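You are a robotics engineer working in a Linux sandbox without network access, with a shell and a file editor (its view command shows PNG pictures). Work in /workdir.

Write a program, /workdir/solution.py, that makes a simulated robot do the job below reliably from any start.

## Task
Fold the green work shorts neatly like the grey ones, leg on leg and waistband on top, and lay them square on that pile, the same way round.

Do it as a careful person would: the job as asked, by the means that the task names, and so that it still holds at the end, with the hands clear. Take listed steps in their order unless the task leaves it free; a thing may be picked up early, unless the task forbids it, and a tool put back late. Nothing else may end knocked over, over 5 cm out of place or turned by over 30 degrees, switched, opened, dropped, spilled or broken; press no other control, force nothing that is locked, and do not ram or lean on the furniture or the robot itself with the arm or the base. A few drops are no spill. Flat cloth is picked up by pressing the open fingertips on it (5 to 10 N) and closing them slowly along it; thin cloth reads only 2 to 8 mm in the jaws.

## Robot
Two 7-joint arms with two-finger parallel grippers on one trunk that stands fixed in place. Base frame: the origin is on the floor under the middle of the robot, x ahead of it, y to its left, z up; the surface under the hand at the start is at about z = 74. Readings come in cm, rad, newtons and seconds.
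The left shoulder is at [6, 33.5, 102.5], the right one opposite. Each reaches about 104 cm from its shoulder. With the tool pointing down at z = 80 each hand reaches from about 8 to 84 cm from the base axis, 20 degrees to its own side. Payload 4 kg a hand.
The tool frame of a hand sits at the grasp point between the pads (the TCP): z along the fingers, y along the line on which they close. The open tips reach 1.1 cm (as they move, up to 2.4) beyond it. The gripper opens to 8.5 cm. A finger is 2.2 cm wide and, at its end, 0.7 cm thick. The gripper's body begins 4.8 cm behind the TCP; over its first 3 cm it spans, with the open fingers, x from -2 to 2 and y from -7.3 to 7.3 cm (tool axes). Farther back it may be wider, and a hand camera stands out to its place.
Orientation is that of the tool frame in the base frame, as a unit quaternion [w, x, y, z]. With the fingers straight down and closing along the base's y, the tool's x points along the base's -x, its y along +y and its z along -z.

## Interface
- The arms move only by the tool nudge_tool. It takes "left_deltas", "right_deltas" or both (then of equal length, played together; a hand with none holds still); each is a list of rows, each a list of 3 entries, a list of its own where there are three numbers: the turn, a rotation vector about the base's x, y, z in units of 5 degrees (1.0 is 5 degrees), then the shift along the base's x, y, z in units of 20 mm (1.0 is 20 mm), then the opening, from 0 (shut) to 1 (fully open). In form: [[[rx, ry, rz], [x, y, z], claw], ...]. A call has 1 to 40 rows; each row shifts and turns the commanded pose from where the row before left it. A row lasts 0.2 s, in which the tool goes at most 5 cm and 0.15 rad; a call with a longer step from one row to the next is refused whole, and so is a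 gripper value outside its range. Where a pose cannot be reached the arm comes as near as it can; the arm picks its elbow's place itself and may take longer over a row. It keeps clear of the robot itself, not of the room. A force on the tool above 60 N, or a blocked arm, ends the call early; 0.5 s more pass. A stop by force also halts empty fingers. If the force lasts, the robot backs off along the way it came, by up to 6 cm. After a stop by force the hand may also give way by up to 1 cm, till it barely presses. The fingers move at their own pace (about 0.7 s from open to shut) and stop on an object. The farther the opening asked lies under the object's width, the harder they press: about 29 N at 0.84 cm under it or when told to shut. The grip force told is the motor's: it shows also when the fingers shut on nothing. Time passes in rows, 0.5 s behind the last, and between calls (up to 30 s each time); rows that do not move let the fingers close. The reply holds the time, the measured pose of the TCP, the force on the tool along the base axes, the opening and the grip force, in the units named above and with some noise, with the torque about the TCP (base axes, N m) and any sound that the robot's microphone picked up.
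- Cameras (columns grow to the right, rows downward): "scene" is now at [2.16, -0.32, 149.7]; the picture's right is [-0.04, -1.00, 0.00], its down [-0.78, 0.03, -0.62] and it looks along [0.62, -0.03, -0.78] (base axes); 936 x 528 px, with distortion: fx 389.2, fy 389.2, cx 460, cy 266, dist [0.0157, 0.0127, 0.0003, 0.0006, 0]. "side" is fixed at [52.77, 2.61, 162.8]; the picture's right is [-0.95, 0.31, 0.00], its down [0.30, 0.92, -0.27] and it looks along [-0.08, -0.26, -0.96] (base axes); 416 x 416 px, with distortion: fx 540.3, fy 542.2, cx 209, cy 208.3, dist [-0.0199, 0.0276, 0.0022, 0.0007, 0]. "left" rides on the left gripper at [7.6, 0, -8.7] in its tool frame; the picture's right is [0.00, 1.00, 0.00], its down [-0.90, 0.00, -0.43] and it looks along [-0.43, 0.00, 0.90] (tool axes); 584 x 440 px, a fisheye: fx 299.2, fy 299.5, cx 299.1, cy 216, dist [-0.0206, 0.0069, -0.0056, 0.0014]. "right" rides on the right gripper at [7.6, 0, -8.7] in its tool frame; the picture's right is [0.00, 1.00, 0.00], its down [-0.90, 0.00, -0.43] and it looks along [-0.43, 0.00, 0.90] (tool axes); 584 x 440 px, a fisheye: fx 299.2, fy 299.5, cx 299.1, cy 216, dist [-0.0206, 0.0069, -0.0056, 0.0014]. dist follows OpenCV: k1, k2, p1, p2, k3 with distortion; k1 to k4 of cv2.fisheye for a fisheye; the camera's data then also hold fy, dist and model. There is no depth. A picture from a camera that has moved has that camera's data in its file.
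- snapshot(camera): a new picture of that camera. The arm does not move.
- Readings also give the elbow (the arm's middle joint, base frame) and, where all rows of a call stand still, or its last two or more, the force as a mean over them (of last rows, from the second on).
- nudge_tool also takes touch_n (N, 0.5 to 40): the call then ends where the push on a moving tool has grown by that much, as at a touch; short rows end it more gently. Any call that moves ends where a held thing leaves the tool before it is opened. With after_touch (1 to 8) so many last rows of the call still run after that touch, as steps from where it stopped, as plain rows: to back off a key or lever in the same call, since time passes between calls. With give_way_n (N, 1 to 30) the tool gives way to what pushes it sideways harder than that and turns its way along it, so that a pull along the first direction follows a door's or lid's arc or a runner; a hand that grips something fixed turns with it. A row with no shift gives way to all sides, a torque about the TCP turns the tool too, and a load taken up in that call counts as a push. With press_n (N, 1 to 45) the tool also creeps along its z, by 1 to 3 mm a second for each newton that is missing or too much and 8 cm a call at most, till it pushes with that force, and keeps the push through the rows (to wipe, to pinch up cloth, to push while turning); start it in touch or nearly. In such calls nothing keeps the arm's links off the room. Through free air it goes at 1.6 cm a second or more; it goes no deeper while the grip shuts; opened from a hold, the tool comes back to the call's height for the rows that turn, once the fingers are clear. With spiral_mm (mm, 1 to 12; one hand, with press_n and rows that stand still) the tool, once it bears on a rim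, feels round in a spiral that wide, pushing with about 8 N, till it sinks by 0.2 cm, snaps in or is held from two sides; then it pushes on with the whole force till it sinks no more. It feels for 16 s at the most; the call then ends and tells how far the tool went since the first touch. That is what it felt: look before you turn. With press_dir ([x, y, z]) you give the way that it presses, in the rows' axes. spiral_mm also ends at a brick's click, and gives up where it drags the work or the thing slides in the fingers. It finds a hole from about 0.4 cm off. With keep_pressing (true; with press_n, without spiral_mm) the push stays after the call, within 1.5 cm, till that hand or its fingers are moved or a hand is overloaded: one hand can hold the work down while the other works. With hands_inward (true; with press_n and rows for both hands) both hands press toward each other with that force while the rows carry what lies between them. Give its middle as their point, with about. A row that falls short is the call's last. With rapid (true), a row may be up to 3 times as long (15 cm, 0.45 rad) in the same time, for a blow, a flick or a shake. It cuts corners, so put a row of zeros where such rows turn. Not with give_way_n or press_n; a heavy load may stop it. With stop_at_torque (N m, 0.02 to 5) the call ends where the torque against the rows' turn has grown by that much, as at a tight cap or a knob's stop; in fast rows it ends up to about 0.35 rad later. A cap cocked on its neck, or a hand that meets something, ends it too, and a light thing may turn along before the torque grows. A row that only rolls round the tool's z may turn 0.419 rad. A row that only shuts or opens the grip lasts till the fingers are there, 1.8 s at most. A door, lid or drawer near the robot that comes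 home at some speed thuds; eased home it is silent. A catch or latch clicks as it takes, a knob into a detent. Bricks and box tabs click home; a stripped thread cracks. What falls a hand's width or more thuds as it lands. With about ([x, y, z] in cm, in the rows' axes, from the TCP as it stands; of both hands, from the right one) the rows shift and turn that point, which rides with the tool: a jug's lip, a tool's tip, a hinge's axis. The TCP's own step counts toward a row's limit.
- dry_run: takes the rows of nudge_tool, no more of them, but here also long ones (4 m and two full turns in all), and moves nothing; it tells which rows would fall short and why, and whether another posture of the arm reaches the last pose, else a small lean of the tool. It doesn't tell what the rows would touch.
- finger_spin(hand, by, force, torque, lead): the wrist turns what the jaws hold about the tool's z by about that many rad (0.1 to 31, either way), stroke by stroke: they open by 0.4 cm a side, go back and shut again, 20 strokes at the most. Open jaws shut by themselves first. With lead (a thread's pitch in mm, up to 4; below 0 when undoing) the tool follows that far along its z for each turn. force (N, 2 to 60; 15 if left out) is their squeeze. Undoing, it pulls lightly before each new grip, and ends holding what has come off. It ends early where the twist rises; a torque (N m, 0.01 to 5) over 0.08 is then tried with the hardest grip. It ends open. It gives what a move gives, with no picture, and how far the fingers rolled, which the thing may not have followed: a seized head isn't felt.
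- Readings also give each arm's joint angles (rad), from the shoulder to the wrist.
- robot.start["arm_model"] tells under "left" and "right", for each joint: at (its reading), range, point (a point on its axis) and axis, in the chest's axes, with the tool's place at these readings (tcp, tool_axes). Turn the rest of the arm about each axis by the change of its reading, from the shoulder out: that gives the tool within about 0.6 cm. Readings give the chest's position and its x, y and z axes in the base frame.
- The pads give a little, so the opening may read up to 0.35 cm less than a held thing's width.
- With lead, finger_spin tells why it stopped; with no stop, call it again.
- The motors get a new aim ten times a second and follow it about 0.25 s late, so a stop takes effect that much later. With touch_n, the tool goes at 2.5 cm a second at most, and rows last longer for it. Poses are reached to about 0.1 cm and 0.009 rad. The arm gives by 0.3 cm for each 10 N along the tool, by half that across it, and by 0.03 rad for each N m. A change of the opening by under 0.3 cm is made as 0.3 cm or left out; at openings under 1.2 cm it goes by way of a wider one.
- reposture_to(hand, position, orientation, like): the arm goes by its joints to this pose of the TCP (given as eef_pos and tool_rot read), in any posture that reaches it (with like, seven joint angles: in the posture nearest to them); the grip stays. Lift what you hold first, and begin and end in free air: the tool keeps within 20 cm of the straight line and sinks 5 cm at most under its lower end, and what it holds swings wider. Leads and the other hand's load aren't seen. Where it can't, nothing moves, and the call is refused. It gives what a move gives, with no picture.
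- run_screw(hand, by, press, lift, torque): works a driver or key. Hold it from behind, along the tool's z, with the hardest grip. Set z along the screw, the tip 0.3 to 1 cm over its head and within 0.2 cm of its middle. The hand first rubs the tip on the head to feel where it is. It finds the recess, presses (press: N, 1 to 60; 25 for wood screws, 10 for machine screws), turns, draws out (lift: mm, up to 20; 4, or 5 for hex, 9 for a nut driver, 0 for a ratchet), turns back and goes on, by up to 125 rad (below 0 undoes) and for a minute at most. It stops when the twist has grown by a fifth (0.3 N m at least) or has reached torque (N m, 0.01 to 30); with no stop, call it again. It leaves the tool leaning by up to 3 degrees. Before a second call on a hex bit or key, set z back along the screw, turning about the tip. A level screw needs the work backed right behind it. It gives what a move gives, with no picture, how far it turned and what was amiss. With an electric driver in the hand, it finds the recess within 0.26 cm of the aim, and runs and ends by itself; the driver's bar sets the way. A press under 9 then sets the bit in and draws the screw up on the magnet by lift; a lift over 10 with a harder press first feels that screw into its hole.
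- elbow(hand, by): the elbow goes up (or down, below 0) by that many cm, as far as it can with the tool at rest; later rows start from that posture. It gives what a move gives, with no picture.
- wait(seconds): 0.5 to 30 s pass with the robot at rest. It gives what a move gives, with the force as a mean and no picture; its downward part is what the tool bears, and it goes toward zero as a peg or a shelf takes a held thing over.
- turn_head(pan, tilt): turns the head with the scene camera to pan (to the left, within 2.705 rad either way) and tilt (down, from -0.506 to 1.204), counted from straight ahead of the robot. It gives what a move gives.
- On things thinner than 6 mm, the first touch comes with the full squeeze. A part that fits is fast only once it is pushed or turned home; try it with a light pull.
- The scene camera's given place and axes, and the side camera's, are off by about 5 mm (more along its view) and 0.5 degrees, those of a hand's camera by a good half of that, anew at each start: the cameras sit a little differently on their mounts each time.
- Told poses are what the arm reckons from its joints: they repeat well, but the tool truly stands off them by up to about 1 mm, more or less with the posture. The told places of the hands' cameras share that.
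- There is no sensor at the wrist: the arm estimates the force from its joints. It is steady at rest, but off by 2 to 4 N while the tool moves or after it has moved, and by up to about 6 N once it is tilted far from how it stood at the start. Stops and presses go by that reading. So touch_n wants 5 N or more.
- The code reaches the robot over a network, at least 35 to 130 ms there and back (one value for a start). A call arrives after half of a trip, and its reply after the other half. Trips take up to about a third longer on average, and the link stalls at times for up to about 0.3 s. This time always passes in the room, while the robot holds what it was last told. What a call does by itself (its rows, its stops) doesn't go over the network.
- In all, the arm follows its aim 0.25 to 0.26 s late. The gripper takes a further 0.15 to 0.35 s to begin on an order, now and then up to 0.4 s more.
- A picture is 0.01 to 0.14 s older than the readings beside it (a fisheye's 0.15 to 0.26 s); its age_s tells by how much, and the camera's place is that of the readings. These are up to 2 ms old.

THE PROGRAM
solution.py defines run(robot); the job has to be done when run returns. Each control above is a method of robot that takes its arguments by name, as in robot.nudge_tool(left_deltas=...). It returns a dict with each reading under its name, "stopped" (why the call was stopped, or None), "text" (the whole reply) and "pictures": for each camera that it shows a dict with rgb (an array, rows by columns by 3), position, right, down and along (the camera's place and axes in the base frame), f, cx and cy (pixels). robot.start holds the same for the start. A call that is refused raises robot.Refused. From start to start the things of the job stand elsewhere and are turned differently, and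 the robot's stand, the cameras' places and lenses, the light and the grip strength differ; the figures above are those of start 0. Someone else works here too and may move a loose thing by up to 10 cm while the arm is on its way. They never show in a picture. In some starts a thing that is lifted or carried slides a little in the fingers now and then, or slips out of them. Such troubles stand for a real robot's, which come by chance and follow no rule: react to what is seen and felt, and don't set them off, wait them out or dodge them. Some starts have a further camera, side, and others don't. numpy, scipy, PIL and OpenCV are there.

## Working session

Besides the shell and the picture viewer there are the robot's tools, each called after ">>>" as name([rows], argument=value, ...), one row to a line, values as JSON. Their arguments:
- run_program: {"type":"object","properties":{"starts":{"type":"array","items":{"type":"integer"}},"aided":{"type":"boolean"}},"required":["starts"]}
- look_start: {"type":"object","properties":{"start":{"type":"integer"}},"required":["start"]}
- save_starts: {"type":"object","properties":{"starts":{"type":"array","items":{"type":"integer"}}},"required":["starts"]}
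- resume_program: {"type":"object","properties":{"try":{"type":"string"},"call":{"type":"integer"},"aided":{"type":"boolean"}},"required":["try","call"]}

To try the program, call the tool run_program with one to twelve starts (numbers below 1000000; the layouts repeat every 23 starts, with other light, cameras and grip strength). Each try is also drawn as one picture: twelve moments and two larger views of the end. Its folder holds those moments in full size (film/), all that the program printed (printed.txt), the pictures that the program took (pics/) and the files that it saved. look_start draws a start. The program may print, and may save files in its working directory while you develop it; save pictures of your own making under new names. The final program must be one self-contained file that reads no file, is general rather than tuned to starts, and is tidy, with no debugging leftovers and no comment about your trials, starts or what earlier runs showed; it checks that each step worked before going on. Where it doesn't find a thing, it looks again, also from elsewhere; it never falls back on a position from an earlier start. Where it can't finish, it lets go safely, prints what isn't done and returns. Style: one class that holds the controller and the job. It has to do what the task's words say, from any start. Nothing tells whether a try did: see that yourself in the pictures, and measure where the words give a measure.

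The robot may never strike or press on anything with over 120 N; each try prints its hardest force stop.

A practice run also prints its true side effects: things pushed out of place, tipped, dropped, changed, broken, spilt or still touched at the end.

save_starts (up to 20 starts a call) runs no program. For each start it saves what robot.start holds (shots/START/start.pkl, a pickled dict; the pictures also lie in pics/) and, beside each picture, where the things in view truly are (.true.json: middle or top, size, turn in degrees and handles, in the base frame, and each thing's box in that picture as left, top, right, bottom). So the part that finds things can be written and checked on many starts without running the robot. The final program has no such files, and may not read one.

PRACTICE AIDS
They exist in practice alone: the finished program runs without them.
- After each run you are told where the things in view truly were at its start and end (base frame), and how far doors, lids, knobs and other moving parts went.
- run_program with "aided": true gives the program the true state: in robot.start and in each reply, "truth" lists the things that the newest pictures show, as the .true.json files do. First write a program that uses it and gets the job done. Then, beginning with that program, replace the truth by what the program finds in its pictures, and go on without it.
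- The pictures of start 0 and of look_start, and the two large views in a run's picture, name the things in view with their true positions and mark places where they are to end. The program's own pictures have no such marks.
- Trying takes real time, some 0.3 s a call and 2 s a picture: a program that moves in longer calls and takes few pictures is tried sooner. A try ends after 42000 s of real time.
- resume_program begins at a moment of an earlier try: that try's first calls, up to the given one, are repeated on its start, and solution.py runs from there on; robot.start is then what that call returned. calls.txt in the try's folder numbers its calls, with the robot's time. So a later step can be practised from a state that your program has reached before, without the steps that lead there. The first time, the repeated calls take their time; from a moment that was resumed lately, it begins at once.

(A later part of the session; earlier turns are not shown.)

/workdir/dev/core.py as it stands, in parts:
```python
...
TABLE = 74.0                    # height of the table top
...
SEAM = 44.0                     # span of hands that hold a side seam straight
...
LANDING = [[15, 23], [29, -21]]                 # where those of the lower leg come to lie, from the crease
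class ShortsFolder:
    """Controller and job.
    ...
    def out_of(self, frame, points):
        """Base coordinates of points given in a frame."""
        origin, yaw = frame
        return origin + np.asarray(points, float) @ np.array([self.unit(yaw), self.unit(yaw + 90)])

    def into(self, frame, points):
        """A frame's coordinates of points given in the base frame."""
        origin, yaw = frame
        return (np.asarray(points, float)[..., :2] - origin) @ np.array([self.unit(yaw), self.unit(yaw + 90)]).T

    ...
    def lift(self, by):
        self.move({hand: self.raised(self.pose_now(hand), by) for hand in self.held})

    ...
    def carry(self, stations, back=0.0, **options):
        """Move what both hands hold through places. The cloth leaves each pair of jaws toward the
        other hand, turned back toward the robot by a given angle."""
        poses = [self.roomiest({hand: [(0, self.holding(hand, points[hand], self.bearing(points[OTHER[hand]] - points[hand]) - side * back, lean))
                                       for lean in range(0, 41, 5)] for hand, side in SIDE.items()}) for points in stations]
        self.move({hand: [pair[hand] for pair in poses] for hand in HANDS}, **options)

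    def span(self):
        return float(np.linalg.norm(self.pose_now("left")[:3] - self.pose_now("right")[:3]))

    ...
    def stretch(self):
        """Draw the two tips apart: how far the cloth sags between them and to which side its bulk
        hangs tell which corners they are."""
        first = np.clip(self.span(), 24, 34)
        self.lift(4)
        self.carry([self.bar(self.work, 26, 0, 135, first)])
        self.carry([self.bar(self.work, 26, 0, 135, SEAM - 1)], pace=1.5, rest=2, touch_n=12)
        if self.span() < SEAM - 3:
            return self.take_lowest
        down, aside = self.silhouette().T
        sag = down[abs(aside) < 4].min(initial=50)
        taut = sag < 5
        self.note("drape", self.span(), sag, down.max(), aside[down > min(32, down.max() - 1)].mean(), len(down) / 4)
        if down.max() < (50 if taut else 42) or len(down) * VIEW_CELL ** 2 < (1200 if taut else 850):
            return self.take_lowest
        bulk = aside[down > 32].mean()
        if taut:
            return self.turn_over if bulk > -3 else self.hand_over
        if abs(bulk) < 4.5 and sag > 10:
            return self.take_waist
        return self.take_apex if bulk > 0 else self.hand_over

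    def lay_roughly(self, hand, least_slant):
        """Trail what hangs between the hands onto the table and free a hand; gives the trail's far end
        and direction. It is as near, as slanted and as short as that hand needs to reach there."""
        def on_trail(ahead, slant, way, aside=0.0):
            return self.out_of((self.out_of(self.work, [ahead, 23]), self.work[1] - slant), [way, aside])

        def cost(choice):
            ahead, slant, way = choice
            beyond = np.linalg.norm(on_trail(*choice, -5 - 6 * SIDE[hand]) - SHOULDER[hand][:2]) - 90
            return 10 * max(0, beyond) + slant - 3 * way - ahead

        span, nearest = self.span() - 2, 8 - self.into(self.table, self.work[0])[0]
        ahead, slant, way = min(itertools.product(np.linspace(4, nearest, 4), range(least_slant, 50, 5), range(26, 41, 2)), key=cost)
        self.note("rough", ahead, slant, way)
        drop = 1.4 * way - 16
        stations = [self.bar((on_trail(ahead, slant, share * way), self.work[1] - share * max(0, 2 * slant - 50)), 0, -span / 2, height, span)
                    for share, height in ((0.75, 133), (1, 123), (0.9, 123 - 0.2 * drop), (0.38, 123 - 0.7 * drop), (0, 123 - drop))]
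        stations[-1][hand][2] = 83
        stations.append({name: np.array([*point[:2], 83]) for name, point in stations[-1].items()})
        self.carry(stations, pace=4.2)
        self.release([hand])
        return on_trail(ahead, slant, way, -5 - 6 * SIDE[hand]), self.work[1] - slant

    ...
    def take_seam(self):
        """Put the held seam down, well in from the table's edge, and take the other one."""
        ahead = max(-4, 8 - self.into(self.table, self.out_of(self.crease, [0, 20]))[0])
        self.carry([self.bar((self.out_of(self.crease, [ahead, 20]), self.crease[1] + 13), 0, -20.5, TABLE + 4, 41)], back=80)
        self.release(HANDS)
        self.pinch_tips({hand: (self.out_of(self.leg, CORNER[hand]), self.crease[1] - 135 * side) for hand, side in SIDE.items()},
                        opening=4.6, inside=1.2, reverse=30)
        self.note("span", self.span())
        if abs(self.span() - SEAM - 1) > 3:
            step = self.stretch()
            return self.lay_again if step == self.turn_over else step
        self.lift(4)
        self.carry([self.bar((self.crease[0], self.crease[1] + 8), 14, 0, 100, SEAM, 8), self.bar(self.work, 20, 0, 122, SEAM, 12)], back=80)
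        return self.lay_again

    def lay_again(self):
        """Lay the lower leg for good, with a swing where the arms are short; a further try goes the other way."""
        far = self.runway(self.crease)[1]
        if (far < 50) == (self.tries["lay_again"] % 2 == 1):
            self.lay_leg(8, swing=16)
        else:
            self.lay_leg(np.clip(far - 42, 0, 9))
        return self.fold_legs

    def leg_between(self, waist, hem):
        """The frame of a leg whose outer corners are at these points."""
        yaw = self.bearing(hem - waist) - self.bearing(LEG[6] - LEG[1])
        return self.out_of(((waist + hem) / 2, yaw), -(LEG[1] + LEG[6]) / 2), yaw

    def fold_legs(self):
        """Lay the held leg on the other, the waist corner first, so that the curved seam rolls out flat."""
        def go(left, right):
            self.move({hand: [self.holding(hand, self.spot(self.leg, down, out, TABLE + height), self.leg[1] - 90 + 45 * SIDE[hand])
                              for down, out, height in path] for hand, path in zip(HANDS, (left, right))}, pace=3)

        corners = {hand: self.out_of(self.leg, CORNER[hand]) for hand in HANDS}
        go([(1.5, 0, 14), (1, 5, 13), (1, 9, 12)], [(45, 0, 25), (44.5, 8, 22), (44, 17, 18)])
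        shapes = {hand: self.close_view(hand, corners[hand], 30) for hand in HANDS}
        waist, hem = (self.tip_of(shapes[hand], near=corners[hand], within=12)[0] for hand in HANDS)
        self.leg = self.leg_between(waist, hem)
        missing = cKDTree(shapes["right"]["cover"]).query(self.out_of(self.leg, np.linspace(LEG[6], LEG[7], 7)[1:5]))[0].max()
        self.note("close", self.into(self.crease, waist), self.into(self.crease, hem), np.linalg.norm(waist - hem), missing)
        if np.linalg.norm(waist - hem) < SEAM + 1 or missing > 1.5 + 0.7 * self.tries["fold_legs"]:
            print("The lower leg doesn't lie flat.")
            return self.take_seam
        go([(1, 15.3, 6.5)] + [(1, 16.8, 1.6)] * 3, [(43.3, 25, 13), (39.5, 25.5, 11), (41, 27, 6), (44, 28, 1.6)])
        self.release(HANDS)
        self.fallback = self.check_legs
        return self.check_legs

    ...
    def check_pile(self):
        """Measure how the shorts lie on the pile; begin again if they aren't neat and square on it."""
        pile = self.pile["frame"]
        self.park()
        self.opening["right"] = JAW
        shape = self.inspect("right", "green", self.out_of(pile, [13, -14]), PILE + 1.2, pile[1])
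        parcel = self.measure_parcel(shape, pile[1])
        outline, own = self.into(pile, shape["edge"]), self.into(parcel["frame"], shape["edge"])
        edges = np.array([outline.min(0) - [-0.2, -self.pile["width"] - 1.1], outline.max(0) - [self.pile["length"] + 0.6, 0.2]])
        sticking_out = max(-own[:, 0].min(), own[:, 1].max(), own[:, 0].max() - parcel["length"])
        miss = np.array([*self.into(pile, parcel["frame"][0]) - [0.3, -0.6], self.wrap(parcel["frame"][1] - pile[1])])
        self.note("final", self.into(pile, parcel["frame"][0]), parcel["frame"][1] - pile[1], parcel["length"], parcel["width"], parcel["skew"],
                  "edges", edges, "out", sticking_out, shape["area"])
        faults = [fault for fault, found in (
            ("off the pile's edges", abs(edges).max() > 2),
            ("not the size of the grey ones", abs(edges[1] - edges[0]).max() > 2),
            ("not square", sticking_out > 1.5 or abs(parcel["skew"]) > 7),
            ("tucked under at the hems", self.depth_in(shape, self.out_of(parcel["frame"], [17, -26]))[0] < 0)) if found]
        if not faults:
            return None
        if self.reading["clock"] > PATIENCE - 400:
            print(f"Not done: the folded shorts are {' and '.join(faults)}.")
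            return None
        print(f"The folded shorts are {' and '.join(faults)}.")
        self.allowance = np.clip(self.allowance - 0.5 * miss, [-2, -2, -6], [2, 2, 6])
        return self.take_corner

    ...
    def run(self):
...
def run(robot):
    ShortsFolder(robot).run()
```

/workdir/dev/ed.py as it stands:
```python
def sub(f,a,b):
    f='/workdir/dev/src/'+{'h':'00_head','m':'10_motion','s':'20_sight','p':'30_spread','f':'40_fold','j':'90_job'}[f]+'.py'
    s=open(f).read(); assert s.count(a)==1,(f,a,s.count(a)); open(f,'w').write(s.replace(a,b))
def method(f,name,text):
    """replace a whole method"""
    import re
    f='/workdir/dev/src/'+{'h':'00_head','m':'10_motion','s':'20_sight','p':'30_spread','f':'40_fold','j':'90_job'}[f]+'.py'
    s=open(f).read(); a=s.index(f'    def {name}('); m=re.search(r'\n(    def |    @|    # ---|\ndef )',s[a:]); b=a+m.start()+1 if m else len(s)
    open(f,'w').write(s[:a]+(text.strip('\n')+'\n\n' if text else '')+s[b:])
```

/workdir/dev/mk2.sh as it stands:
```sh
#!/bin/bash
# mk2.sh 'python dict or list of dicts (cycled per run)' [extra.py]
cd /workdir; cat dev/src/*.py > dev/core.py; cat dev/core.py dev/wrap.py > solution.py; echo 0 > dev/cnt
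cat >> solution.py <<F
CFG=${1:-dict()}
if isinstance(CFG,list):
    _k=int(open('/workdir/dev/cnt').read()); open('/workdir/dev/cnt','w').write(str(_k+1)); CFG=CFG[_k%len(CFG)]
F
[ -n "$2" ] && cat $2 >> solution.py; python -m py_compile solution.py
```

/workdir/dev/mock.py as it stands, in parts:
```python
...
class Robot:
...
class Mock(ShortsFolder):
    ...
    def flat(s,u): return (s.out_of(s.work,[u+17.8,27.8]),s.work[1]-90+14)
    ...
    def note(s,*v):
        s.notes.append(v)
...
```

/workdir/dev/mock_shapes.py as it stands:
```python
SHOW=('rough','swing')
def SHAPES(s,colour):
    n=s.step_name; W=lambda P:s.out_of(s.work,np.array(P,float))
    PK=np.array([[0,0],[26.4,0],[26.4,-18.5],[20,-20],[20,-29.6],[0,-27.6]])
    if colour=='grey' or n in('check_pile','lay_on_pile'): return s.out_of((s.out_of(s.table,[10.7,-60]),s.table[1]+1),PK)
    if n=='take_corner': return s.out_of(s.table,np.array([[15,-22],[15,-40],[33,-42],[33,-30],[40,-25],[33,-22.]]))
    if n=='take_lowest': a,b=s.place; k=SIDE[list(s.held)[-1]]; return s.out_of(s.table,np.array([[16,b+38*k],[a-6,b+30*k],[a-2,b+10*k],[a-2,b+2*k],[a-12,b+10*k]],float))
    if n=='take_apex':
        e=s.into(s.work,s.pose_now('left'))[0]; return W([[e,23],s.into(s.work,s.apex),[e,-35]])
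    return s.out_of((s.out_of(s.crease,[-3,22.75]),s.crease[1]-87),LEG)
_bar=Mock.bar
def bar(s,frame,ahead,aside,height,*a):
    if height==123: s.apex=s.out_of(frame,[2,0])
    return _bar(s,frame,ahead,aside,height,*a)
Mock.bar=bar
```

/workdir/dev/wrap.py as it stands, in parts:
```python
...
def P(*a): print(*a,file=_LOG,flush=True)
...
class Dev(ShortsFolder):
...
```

```bash
cd /workdir/dev; cat > z.py <<'E'
from ed import *
method('f','lay_leg','''
    def lay_leg(self, tilt=0.0, swing=False, give=2.5, gain=1.6):
        """Held by one side seam, the shorts hang open: carry or swing the lower leg out and trail it on the
        table until it lies flat. Raising the hem first makes the waistband hang straight; holding the waist
        higher by a tilt keeps the inner corner of the hem from turning under. What the left arm lacks in
        reach is made up by the right hand going farther ahead and by a longer swing."""
        def at(way, aside, slant, height, rise):
            return self.bar((self.out_of(runway, [way, aside]), self.crease[1] - slant), 0, 0, height, SEAM, rise)

        runway, far = self.runway(self.crease)
        lack = np.clip(47 - far, 0, 7)
        far, slant, run_up = min(far + lack + 0.4 * tilt, 49 if swing else 58), 28 - give * lack, 16 + gain * lack
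        top = at(far - 1, -0.85 * tilt, slant, 138 - 0.2 * tilt, 2 - 1.2 * tilt)
        reach = self.into(runway, (top["left"] + top["right"]) / 2)[0]
        way = min(48, reach + 4) if swing else far - 2
        out = [top, at(way, -0.85 * tilt, slant, 129, -tilt), at(min(0.7 * far, way - 4), -0.75 * tilt, slant, 121, -tilt)]
        self.note("reach", tilt, swing, slant, run_up, reach)
        if swing:
            self.carry([at(reach - run_up, -0.4 * tilt, slant - 14, 138, -tilt)], back=80, rest=6)
            self.carry(out, back=80, pace=[(run_up + 5.4) / 2.8, 4.7, 4.7], rapid=True)
        else:
            self.carry([self.bar(self.work, 22, -0.5 * tilt, 137, SEAM, 15 - 2.5 * tilt)], back=80, rest=4)
            self.carry(out, back=80)
        self.carry([at(18, 2 - 0.4 * tilt, 0.64 * slant, 106, 4 - 0.5 * tilt), self.bar(self.crease, -9, 0, TABLE + 20, SEAM, 10)], back=80)
        self.leg = self.leg_between(*self.out_of(self.crease, LANDING))
''')
sub('f','''        self.note("span", self.span())
        if abs(self.span() - SEAM - 1) > 3:
            step = self.stretch()
            return self.lay_again if step == self.turn_over else step
        self.lift(4)
        self.carry([self.bar((self.crease[0], self.crease[1] + 8), 14, 0, 100, SEAM, 8), self.bar(self.work, 20, 0, 122, SEAM, 12)], back=80)
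        return self.lay_again
''','''        self.lift(4)
        self.note("span", self.span())
        slack = 0.7 + 1.3 * max(0, self.tries["turn_over"] - self.tries["lay_again"] - 1)
        return self.lay_again if -slack < self.span() - SEAM < 4 else self.stretch
''')
sub('f','''"""Put the held seam down, well in from the table's edge, and take the other one."""''','''"""Put the held seam down, well in from the table's edge, and take the other one. A short
        span shows that a corner lay tucked under; then the shorts are turned over once more."""''')
method('f','lay_again','''
    def lay_again(self):
        """Lay the lower leg for good, with a swing where the arms are short; every third try goes the other way."""
        far = self.runway(self.crease)[1]
        swing = (far < 50) != (self.tries["lay_again"] % 3 == 0)
        self.carry([self.bar((self.crease[0], self.crease[1] + 8), 14, 0, 100, SEAM, 8), self.bar(self.work, 20, 0, 122, SEAM, 12)], back=80)
        self.lay_leg(8 if swing else np.clip(far - 42, 5, 9), swing)
        return self.fold_legs
''')
sub('f','missing > 1.5 + 0.7 * self.tries["fold_legs"]','missing > 2.1 + 0.3 * self.tries["fold_legs"]')
sub('f','''own[:, 0].max() - parcel["length"])''','''own[:, 0].max() - parcel["length"] - 0.8)      # a raised waist corner looks longer''')
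sub('p','range(least_slant, 50, 5)','range(least_slant, 60, 5)')
sub('p','share * max(0, 2 * slant - 50)','share * np.clip(2 * slant - 50, 0, 40)')
E
python z.py; cat > x_lay2.py <<'E'
VARIANTS=[(2.5,1.6),(4.5,1.6),(3.5,0)]
def _lay_leg(self,tilt=0.,swing=False):
    far=self.runway(self.crease)[1]; n=self.tries['lay_again']; k=int(abs(self.table[0][0])*100)
    if far>=45: return ShortsFolder.lay_leg(self,tilt,swing)
    if tilt==0: return ShortsFolder.lay_leg(self,0.,False,(2.5,4.5)[(k+self.tries['turn_over'])%2])
    ShortsFolder.lay_leg(self,8,True,*VARIANTS[(n+k)%3])
def _note(s,*v):
    P('   #',*[np.round(x,1).tolist() if isinstance(x,(float,np.ndarray,np.floating)) else x for x in v])
    if v[0]=='close' and s.runway(s.crease)[1]<45 and s.tries['lay_again']<3 and s.reading['clock']<200: raise StopIteration
def _fold(self):
    try: return ShortsFolder.fold_legs(self)
    except StopIteration: return self.take_seam
_fold.__name__='fold_legs'
Dev.lay_leg=_lay_leg; Dev.note=_note; Dev.fold_legs=_fold
E
cd ..; bash dev/mk2.sh "dict(fails=4,until=320)" dev/x_lay2.py; sed -i "s/^SHOW=.*/SHOW=('rough','swing')/" dev/mock_shapes.py; python dev/mock.py | cut -c1-250; python - <<'E'
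import sys; sys.path.insert(0,'/workdir/dev'); sys.argv=['x']
from mock import *
for n in (8,19,21):
    r=Robot(n); c=Mock(r); r.c=c; c.n=n; c.notes=[]; c.seq=[]; c.run(); print([np.round(v[1:],1) for v in c.notes if v[0]=='reach'])
E
```

```text
0 t=140 check_pile [4, 25, 40] [0, 5, 0]
1 t=140 check_pile [4, 25, 40] [0, 5, 0] take_middle.gap=15
2 t=143 check_pile [4, 25, 40] [0, 5, 12] take_middle.gap=13 lay_on_pile.gap=14
3 t=140 check_pile [4, 25, 40] [0, 5, 0] lay_on_pile.gap=15
4 t=140 check_pile [4, 25, 40] [0, 5, 0]
5 t=145 check_pile [1, 55, 30] [0, -4, 0] lay_on_pile.gap=12
6 t=139 check_pile [4, 25, 40] [0, 5, 0]
7 t=140 check_pile [4, 25, 40] [0, 5, 0]
8 t=148 check_pile [4, 25, 40] [6, 5, 34] take_middle.gap=15 lay_on_pile.gap=15 lay_on_pile.l.bend=7
9 t=141 check_pile [4, 25, 40] [0, 5, 0] lay_on_pile.gap=15
10 t=142 check_pile [4, 25, 40] [0, 5, 14]
11 t=139 check_pile [4, 25, 40] [0, 5, 0] lay_on_pile.gap=15
12 t=140 check_pile [4, 25, 40] [0, 5, 0] lay_on_pile.gap=14
13 t=140 check_pile [4, 25, 40] [0, 5, 0]
14 t=141 check_pile [4, 25, 40] [0, 5, 0] turn_over.r.steep=90 lay_again.r.steep=88 take_middle.gap=14 lay_on_pile.gap=15
15 t=139 check_pile [4, 25, 40] [0, 5, 0]
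16 t=139 check_pile [4, 25, 40] [0, 5, 0] stretch.l.steep=90 lay_again.r.wall=13
17 t=137 check_pile [4, 25, 40] [0, 5, 0]
18 t=141 check_pile [-2, 45, 40] [0, 2, 0] stretch.l.steep=91 take_middle.l.steep=91 take_middle.gap=14 lay_on_pile.gap=14
19 t=141 check_pile [4, 25, 40] [0, 5, 26] take_middle.gap=13 lay_on_pile.gap=15
20 t=140 check_pile [4, 25, 40] [0, 5, 18] take_middle.gap=13 lay_on_pile.gap=14
21 t=140 check_pile [4, 25, 40] [0, 5, 18] lay_again.r.steep=89 take_middle.gap=14 lay_on_pile.gap=15
22 t=141 check_pile [4, 25, 40] [0, 5, 24] survey.r.steep=103 take_middle.gap=13 lay_on_pile.gap=15
[array([ 0. ,  0. , 18. , 22.4, 42.1]), array([ 8. ,  1. , 18. , 22.4, 34.2])]
[array([ 0. ,  0. , 25.5, 17.6, 43. ]), array([ 8. ,  1. , 25.5, 17.6, 38. ])]
[array([ 0.,  0., 28., 16., 43.]), array([ 8.,  1., 28., 16., 39.])]
```

>>> run_program(starts=[169,192,215,238,261,146,284,123,189,166,134,127], aided=true)

```text
start 169: the program ran to its end; ended at 330 s after 167 calls; force stops 0; side effects: ws shorts is still touched; picture: runs/079_start169/film.png
truly, at the start (base frame, cm): green shorts middle [58.7, -36.0, 77.3], its own corners (two of the hem, then the upper outer ends) [[54.4, -33.7, 74.1], [51.7, -45.2, 74.1], [61.8, -49.5, 74.4], [68.3, -35.9, 74.3]], the middle of its top edge [58.6, -43.9, 74.1], 19% lying open; folded grey shorts middle [43.5, -81.0, 76.4], turned -98.0 degrees; notched end middle [51.7, 8.8, 82.5], turned -99.0 degrees; folded grey shorts middle [41.4, -82.2, 74.8], turned -101.0 degrees; plain end middle [52.5, 13.5, 82.5], turned -99.0 degrees; sample box middle [70.0, 6.2, 82.6], turned -99.0 degrees
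truly, at the end (base frame, cm): green shorts middle [36.7, -36.6, 80.6], its own corners (two of the hem, then the upper outer ends) [[34.8, -60.6, 99.9], [64.8, -49.4, 74.4], [43.4, -13.8, 74.5], [24.8, -17.8, 88.2]], the middle of its top edge [26.3, -15.2, 83.6], 49% lying open; folded grey shorts middle [43.5, -81.0, 76.4], turned -98.0 degrees; folded grey shorts middle [41.4, -82.2, 74.8], turned -101.0 degrees; notched end middle [51.7, 8.8, 82.5], turned -99.0 degrees; plain end middle [52.5, 13.5, 82.5], turned -99.0 degrees

start 192: the program ran to its end; ended at 336 s after 182 calls; force stops 0; side effects: ws shorts is still touched; picture: runs/079_start192/film.png
truly, at the start (base frame, cm): green shorts middle [58.7, -36.0, 77.3], its own corners (two of the hem, then the upper outer ends) [[54.3, -33.8, 74.1], [51.7, -45.2, 74.1], [61.8, -49.5, 74.4], [68.3, -35.9, 74.3]], the middle of its top edge [58.6, -44.0, 74.1], 19% lying open; notched end middle [51.7, 8.8, 82.5], turned -99.0 degrees; folded grey shorts middle [43.5, -81.0, 76.4], turned -98.0 degrees; plain end middle [52.5, 13.5, 82.5], turned -99.0 degrees; folded grey shorts middle [41.4, -82.2, 74.8], turned -101.0 degrees; sample box middle [70.0, 6.2, 82.6], turned -99.0 degrees
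truly, at the end (base frame, cm): green shorts middle [51.2, -43.2, 80.9], its own corners (two of the hem, then the upper outer ends) [[57.6, -45.5, 74.1], [38.6, -64.3, 104.6], [60.4, -44.4, 74.5], [63.8, -30.4, 74.1]], the middle of its top edge [68.4, -36.8, 75.2], 24% lying open; folded grey shorts middle [43.5, -81.1, 76.4], turned -98.0 degrees; sample box middle [70.0, 6.2, 82.6], turned -99.0 degrees; folded grey shorts middle [41.4, -82.2, 74.8], turned -101.0 degrees; notched end middle [51.7, 8.8, 82.5], turned -99.0 degrees; plain end middle [52.5, 13.5, 82.5], turned -99.0 degrees
Setback: the cloth is not where it was.

start 215: the program ran to its end; ended at 350 s after 175 calls; force stops 0; side effects: ws shorts is still touched; picture: runs/079_start215/film.png
truly, at the start (base frame, cm): green shorts middle [58.7, -36.0, 77.3], its own corners (two of the hem, then the upper outer ends) [[54.4, -33.7, 74.1], [51.7, -45.2, 74.1], [61.8, -49.5, 74.4], [68.3, -35.9, 74.3]], the middle of its top edge [58.6, -43.9, 74.1], 19% lying open; notched end middle [51.7, 8.8, 82.5], turned -99.0 degrees; plain end middle [52.5, 13.5, 82.5], turned -99.0 degrees; sample box middle [70.0, 6.2, 82.6], turned -99.0 degrees
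truly, at the end (base frame, cm): green shorts middle [55.5, -32.4, 76.5], its own corners (two of the hem, then the upper outer ends) [[61.1, -32.3, 75.1], [54.2, -26.4, 74.5], [40.9, -49.1, 74.5], [49.3, -39.6, 74.1]], the middle of its top edge [50.9, -41.5, 74.2], 27% lying open; folded grey shorts middle [43.5, -81.0, 76.4], turned -98.0 degrees; folded grey shorts middle [41.4, -82.2, 74.8], turned -101.0 degrees
The folded shorts are off the pile's edges and not square and tucked under at the hems.

start 238: the program ran to its end; ended at 324 s after 166 calls; force stops 0; side effects: ws shorts is still touched; picture: runs/079_start238/film.png
truly, at the start (base frame, cm): green shorts middle [58.7, -36.0, 77.3], its own corners (two of the hem, then the upper outer ends) [[54.3, -33.8, 74.1], [51.7, -45.2, 74.1], [61.8, -49.5, 74.4], [68.3, -35.9, 74.3]], the middle of its top edge [58.6, -44.0, 74.1], 19% lying open; notched end middle [51.7, 8.8, 82.5], turned -99.0 degrees; plain end middle [52.5, 13.5, 82.5], turned -99.0 degrees; sample box middle [70.0, 6.2, 82.6], turned -99.0 degrees
truly, at the end (base frame, cm): green shorts middle [65.9, -43.7, 110.8], its own corners (two of the hem, then the upper outer ends) [[68.2, -19.7, 134.9], [61.5, -64.7, 135.4], [58.5, -58.3, 92.5], [64.7, -25.8, 90.3]], the middle of its top edge [61.2, -42.2, 89.6], 19% lying open
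Setback: the tip of the cloth lies too near the other arm.
Setback: the cloth is not where it was.

start 261: the program ran to its end; ended at 328 s after 166 calls; force stops 0; side effects: none; picture: runs/079_start261/film.png
truly, at the start (base frame, cm): green shorts middle [58.7, -36.0, 77.3], its own corners (two of the hem, then the upper outer ends) [[54.4, -33.7, 74.1], [51.7, -45.2, 74.1], [61.8, -49.5, 74.4], [68.3, -35.9, 74.3]], the middle of its top edge [58.6, -43.9, 74.1], 19% lying open; notched end middle [51.7, 8.8, 82.5], turned -99.0 degrees; plain end middle [52.5, 13.5, 82.5], turned -99.0 degrees; sample box middle [70.0, 6.2, 82.6], turned -99.0 degrees; folded grey shorts middle [43.5, -81.0, 76.4], turned -98.0 degrees; folded grey shorts middle [41.4, -82.2, 74.8], turned -101.0 degrees; plywood back middle [56.8, 31.2, 81.1], turned -99.0 degrees
truly, at the end (base frame, cm): green shorts middle [41.6, -79.1, 78.3], its own corners (two of the hem, then the upper outer ends) [[47.5, -97.2, 76.9], [48.8, -97.3, 78.9], [55.5, -82.0, 77.5], [56.0, -83.0, 79.0]], the middle of its top edge [55.2, -65.3, 78.9], 30% lying open; folded grey shorts middle [43.5, -81.0, 76.4], turned -98.0 degrees; folded grey shorts middle [41.4, -82.2, 74.8], turned -101.0 degrees
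The legs don't lie evenly on each other.

start 146: the program ran to its end; ended at 343 s after 175 calls; force stops 0; side effects: ws shorts is still touched; picture: runs/079_start146/film.png
truly, at the start (base frame, cm): green shorts middle [58.7, -36.0, 77.3], its own corners (two of the hem, then the upper outer ends) [[54.4, -33.7, 74.1], [51.7, -45.2, 74.1], [61.8, -49.5, 74.4], [68.3, -35.9, 74.3]], the middle of its top edge [58.6, -43.9, 74.1], 19% lying open; notched end middle [51.7, 8.8, 82.5], turned -99.0 degrees; plain end middle [52.5, 13.5, 82.5], turned -99.0 degrees; sample box middle [70.0, 6.2, 82.6], turned -99.0 degrees; folded grey shorts middle [43.5, -81.0, 76.4], turned -98.0 degrees; folded grey shorts middle [41.4, -82.2, 74.8], turned -101.0 degrees; plywood back middle [56.8, 31.2, 81.1], turned -99.0 degrees
truly, at the end (base frame, cm): green shorts middle [51.9, -42.9, 81.6], its own corners (two of the hem, then the upper outer ends) [[39.4, -62.9, 111.8], [73.7, -29.4, 74.1], [64.1, -24.3, 75.2], [46.8, -49.8, 74.1]], the middle of its top edge [54.1, -36.0, 74.3], 34% lying open; sample box middle [70.0, 6.2, 82.6], turned -99.0 degrees; folded grey shorts middle [43.5, -81.0, 76.4], turned -98.0 degrees; folded grey shorts middle [41.4, -82.2, 74.8], turned -101.0 degrees; notched end middle [51.7, 8.8, 82.5], turned -99.0 degrees

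start 284: the program ran to its end; ended at 331 s after 161 calls; force stops 0; side effects: ws shorts is still touched; picture: runs/079_start284/film.png
truly, at the start (base frame, cm): green shorts middle [58.7, -36.0, 77.3], its own corners (two of the hem, then the upper outer ends) [[54.4, -33.7, 74.1], [51.7, -45.2, 74.1], [61.8, -49.5, 74.4], [68.3, -35.9, 74.3]], the middle of its top edge [58.6, -43.9, 74.1], 19% lying open; notched end middle [51.7, 8.8, 82.5], turned -99.0 degrees; plain end middle [52.5, 13.5, 82.5], turned -99.0 degrees; sample box middle [70.0, 6.2, 82.6], turned -99.0 degrees
truly, at the end (base frame, cm): green shorts middle [37.6, -38.7, 80.3], its own corners (two of the hem, then the upper outer ends) [[63.1, -57.7, 74.2], [35.5, -61.1, 98.9], [27.6, -18.5, 89.7], [47.2, -14.4, 74.3]], the middle of its top edge [29.8, -16.6, 75.8], 56% lying open; folded grey shorts middle [43.5, -81.0, 76.4], turned -98.0 degrees; folded grey shorts middle [41.4, -82.2, 74.8], turned -101.0 degrees; notched end middle [51.7, 8.8, 82.5], turned -99.0 degrees; plain end middle [52.5, 13.5, 82.5], turned -99.0 degrees
The legs don't lie evenly on each other.
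The lower leg doesn't lie flat.

start 123: the program ran to its end; ended at 331 s after 176 calls; force stops 0; side effects: ws shorts is still touched; picture: runs/079_start123/film.png
truly, at the start (base frame, cm): green shorts middle [58.7, -36.0, 77.3], its own corners (two of the hem, then the upper outer ends) [[54.4, -33.7, 74.1], [51.7, -45.2, 74.1], [61.8, -49.5, 74.4], [68.3, -35.9, 74.3]], the middle of its top edge [58.6, -43.9, 74.1], 19% lying open; notched end middle [51.7, 8.8, 82.5], turned -99.0 degrees; plain end middle [52.5, 13.5, 82.5], turned -99.0 degrees; folded grey shorts middle [43.5, -81.0, 76.4], turned -98.0 degrees; sample box middle [70.0, 6.2, 82.6], turned -99.0 degrees; folded grey shorts middle [41.4, -82.2, 74.8], turned -101.0 degrees
truly, at the end (base frame, cm): green shorts middle [53.4, -31.7, 76.7], its own corners (two of the hem, then the upper outer ends) [[66.4, -40.0, 74.1], [51.8, -38.1, 78.7], [49.3, -28.8, 74.1], [55.9, -27.6, 74.1]], the middle of its top edge [52.5, -37.7, 74.1], 18% lying open; notched end middle [51.7, 8.8, 82.5], turned -99.0 degrees; sample box middle [70.0, 6.2, 82.6], turned -99.0 degrees
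Setback: the left hand has no cloth.
Setback: the cloth is not where it was.

start 189: the program ran to its end; ended at 327 s after 169 calls; force stops 0; side effects: ws shorts is still touched; picture: runs/079_start189/film.png
truly, at the start (base frame, cm): green shorts middle [62.2, 38.5, 77.3], its own corners (two of the hem, then the upper outer ends) [[57.3, 37.9, 74.1], [61.6, 26.9, 74.1], [72.4, 29.1, 74.4], [70.1, 44.1, 74.3]], the middle of its top edge [66.7, 31.9, 74.1], 18% lying open; notched end middle [35.9, 70.8, 82.5], turned -57.0 degrees; plain end middle [33.3, 74.8, 82.5], turned -57.0 degrees; sample box middle [51.3, 81.1, 82.6], turned -57.0 degrees
truly, at the end (base frame, cm): green shorts middle [72.3, 38.5, 123.8], its own corners (two of the hem, then the upper outer ends) [[84.1, 19.8, 131.1], [83.9, 19.8, 133.9], [65.5, 59.1, 124.4], [67.6, 56.6, 114.9]], the middle of its top edge [61.3, 57.6, 131.7], 23% lying open
The legs don't lie evenly on each other.
The legs don't lie evenly on each other.

start 166: the program ran to its end; ended at 226 s after 116 calls; force stops 0; side effects: none; picture: runs/079_start166/film.png
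truly, at the start (base frame, cm): green shorts middle [62.2, 38.5, 77.3], its own corners (two of the hem, then the upper outer ends) [[57.3, 37.9, 74.1], [61.6, 26.9, 74.1], [72.4, 29.1, 74.4], [70.1, 44.1, 74.3]], the middle of its top edge [66.7, 31.9, 74.1], 18% lying open; notched end middle [35.9, 70.8, 82.5], turned -57.0 degrees; plain end middle [33.3, 74.8, 82.5], turned -57.0 degrees; sample box middle [51.3, 81.1, 82.6], turned -57.0 degrees
truly, at the end (base frame, cm): green shorts middle [87.8, -1.1, 78.5], its own corners (two of the hem, then the upper outer ends) [[101.7, -10.2, 77.3], [103.8, -8.8, 78.1], [94.4, 1.8, 77.9], [102.2, 2.8, 78.1]], the middle of its top edge [91.0, 16.8, 79.1], 29% lying open; notched end middle [35.9, 70.8, 82.5], turned -57.0 degrees; plain end middle [33.3, 74.8, 82.5], turned -57.0 degrees; folded grey shorts middle [89.6, -1.7, 76.4], turned -56.0 degrees; folded grey shorts middle [88.9, -3.9, 74.8], turned -59.0 degrees; sample box middle [51.3, 81.1, 82.6], turned -57.0 degrees; plywood back middle [24.8, 90.9, 81.1], turned -57.0 degrees

start 134: the program ran to its end; ended at 203 s after 98 calls; force stops 0; side effects: none; picture: runs/079_start134/film.png
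truly, at the start (base frame, cm): green shorts middle [51.5, -25.6, 77.3], its own corners (two of the hem, then the upper outer ends) [[47.5, -22.9, 74.1], [43.6, -34.0, 74.1], [53.2, -39.4, 74.4], [61.2, -26.5, 74.3]], the middle of its top edge [50.7, -33.5, 74.1], 18% lying open; notched end middle [53.6, 15.2, 82.5], turned -104.0 degrees; plain end middle [54.8, 19.9, 82.5], turned -104.0 degrees; folded grey shorts middle [38.1, -73.6, 76.4], turned -103.0 degrees; folded grey shorts middle [35.9, -74.6, 74.8], turned -105.0 degrees
truly, at the end (base frame, cm): green shorts middle [37.1, -72.9, 78.3], its own corners (two of the hem, then the upper outer ends) [[39.2, -91.9, 75.9], [39.3, -89.6, 77.3], [50.9, -80.3, 79.6], [49.0, -82.1, 78.8]], the middle of its top edge [54.3, -64.6, 77.7], 31% lying open; notched end middle [53.6, 15.2, 82.5], turned -104.0 degrees; plain end middle [54.8, 19.9, 82.5], turned -104.0 degrees; folded grey shorts middle [38.1, -73.6, 76.4], turned -103.0 degrees; folded grey shorts middle [35.9, -74.6, 74.8], turned -105.0 degrees; sample box middle [71.7, 11.2, 82.6], turned -104.0 degrees; plywood back middle [60.6, 37.1, 81.1], turned -104.0 degrees

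start 127: the program ran to its end; ended at 332 s after 170 calls; force stops 0; side effects: ws shorts is still touched; picture: runs/079_start127/film.png
truly, at the start (base frame, cm): green shorts middle [57.8, 3.8, 77.3], its own corners (two of the hem, then the upper outer ends) [[52.9, 3.4, 74.1], [56.8, -7.7, 74.1], [67.7, -5.9, 74.4], [65.9, 9.1, 74.3]], the middle of its top edge [62.0, -2.9, 74.1], 18% lying open; notched end middle [45.1, 42.5, 82.5], turned -81.0 degrees; plain end middle [44.3, 47.2, 82.5], turned -81.0 degrees; sample box middle [63.3, 45.7, 82.6], turned -81.0 degrees; folded grey shorts middle [65.3, -45.4, 76.4], turned -80.0 degrees; folded grey shorts middle [63.7, -47.2, 74.8], turned -82.0 degrees
truly, at the end (base frame, cm): green shorts middle [68.8, 19.8, 76.7], its own corners (two of the hem, then the upper outer ends) [[62.6, 13.4, 79.3], [65.5, 13.5, 74.3], [62.4, 5.6, 75.0], [73.5, 27.1, 75.9]], the middle of its top edge [69.5, 16.4, 75.3], 18% lying open; folded grey shorts middle [65.3, -45.4, 76.4], turned -80.0 degrees; folded grey shorts middle [63.7, -47.2, 74.8], turned -82.0 degrees; sample box middle [63.3, 45.7, 82.6], turned -81.0 degrees; notched end middle [45.1, 42.5, 82.5], turned -81.0 degrees; plain end middle [44.3, 47.2, 82.5], turned -81.0 degrees
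The folded shorts are off the pile's edges.
Setback: the left hand has no cloth.
```

```bash
cd /workdir; ls; wc -l dev/src/*; cat dev/mk2.sh; cat dev/wrap.py
```

```text
__pycache__
dev
out
pics
runs
shots
solution.py
start0
   95 dev/src/00_head.py
  357 dev/src/10_motion.py
  184 dev/src/20_sight.py
  206 dev/src/30_spread.py
  216 dev/src/40_fold.py
   45 dev/src/90_job.py
 1103 total
#!/bin/bash
# mk2.sh 'python dict or list of dicts (cycled per run)' [extra.py]
cd /workdir; cat dev/src/*.py > dev/core.py; cat dev/core.py dev/wrap.py > solution.py; echo 0 > dev/cnt
cat >> solution.py <<F
CFG=${1:-dict()}
if isinstance(CFG,list):
    _k=int(open('/workdir/dev/cnt').read()); open('/workdir/dev/cnt','w').write(str(_k+1)); CFG=CFG[_k%len(CFG)]
F
[ -n "$2" ] && cat $2 >> solution.py; python -m py_compile solution.py

# ======== dev wrapper
import pickle,time,json,os,glob,traceback
_LOG=open('log.txt','a')
def P(*a): print(*a,file=_LOG,flush=True)
class Spy:
    def __init__(s,r,n=0): s.r=r; s.n=n; s.start=r.start; s.Refused=r.Refused; s.t0=time.time(); s.truth={}; s.k=0; s.tag=''; s.clock=0; s.owner=None
    def __getattr__(s,name):
        def f(**k):
            r=getattr(s.r,name)(**k); s.n+=1
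            for t in r.get('truth') or []:
                if t['name']=='green shorts': s.truth=t
            if name=='snapshot':
                s.k+=1; cam=k['camera']; pickle.dump(dict(r['pictures'][cam],truth=s.truth,reading={a:b for a,b in s.owner.reading.items() if a not in('pictures','truth')}),open(f'p{s.k:02d}_{cam}_{s.tag}.pkl','wb'))
                P(f'  {s.n} snap p{s.k:02d} {cam}',s.truth.get('own_corners',''),s.truth.get('top_z',''))
            else:
                s.clock=r['clock']; w=[l[:200] for l in r['text'].split('\n') if 'leant' in l or 'reach' in l or 'heard' in l or 'sound' in l or 'left the' in l or 'short' in l and 'shorts' not in l]
                o=s.owner; wall=''
                if o.table is not None:
                    d=o.into(o.table,r['right_elbow'])[1]+o.table_width
                    if d<12: wall=f'ELBOW {d:.0f}'
                for h in HANDS:
                    j=r[h+'_joint angles']; e=r[h+'_elbow']
                    if e[0]<10 and abs(e[1])<16: wall+=f' NECK{h[0]}{np.round(e).tolist()}'
                    if j[1]<0.1 or max(abs(j[0]),abs(j[2]),abs(j[4]),abs(j[6]))>2.95 or abs(j[5])>1.98: wall+=f' J{h[0]}{np.round(j,1).tolist()}'.replace(', ',',')
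                P(f"  {s.n} t={r['clock']:.0f}/{time.time()-s.t0:.0f}",'P' if 'press_n' in k else '',*[f"{h[0]} {np.round(r[h+'_eef_pos'],1).tolist()} F{np.round(r[h+'_wrist_force']).astype(int).tolist()} g{r[h+'_finger_gap']}" for h in HANDS if h+'_deltas' in k],(r['stopped'] or '')[:150],*w,wall)
            return r
        return f
class Dev(ShortsFolder):
    def note(s,*v): P('   #',*[np.round(x,1).tolist() if isinstance(x,(float,np.ndarray,np.floating)) else x for x in v])
    def do(s,step):
        name=step.__name__; sp=s.robot; sp.tag=name; P(f'== {name} at call {sp.n} t={sp.clock:.0f}')
        pickle.dump((name,{k:v for k,v in s.__dict__.items() if k!='robot' and not callable(v)}|{'reading':{k:v for k,v in s.reading.items() if k!='pictures'}}),open(f'ck{sp.n}.pkl','wb'))
        if name in CFG.get('stop',[]) and sp.n>CFG.get('call',-1) or sp.clock>CFG.get('until',1e9): raise SystemExit
        try: return step()
        except RuntimeError as e:
            P('!! FAIL',e); s.fails=getattr(s,'fails',0)+1
            if s.fails>CFG.get('fails',0):
                sp.snapshot(camera='scene'); raise SystemExit
            raise
def run(robot):
    sp=Spy(robot,CFG.get('call',0)); d=Dev(sp); sp.owner=d
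    try:
        if 'try' in CFG:
            name,st=pickle.load(open(f"/workdir/runs/{CFG['try']}/ck{CFG['call']}.pkl",'rb')); d.__dict__.update(st); d.fails=0
            d.survey=getattr(d,CFG.get('step',name))
        d.run()
    except SystemExit: pass
    except Exception: P(traceback.format_exc()); raise
    P('END')
```

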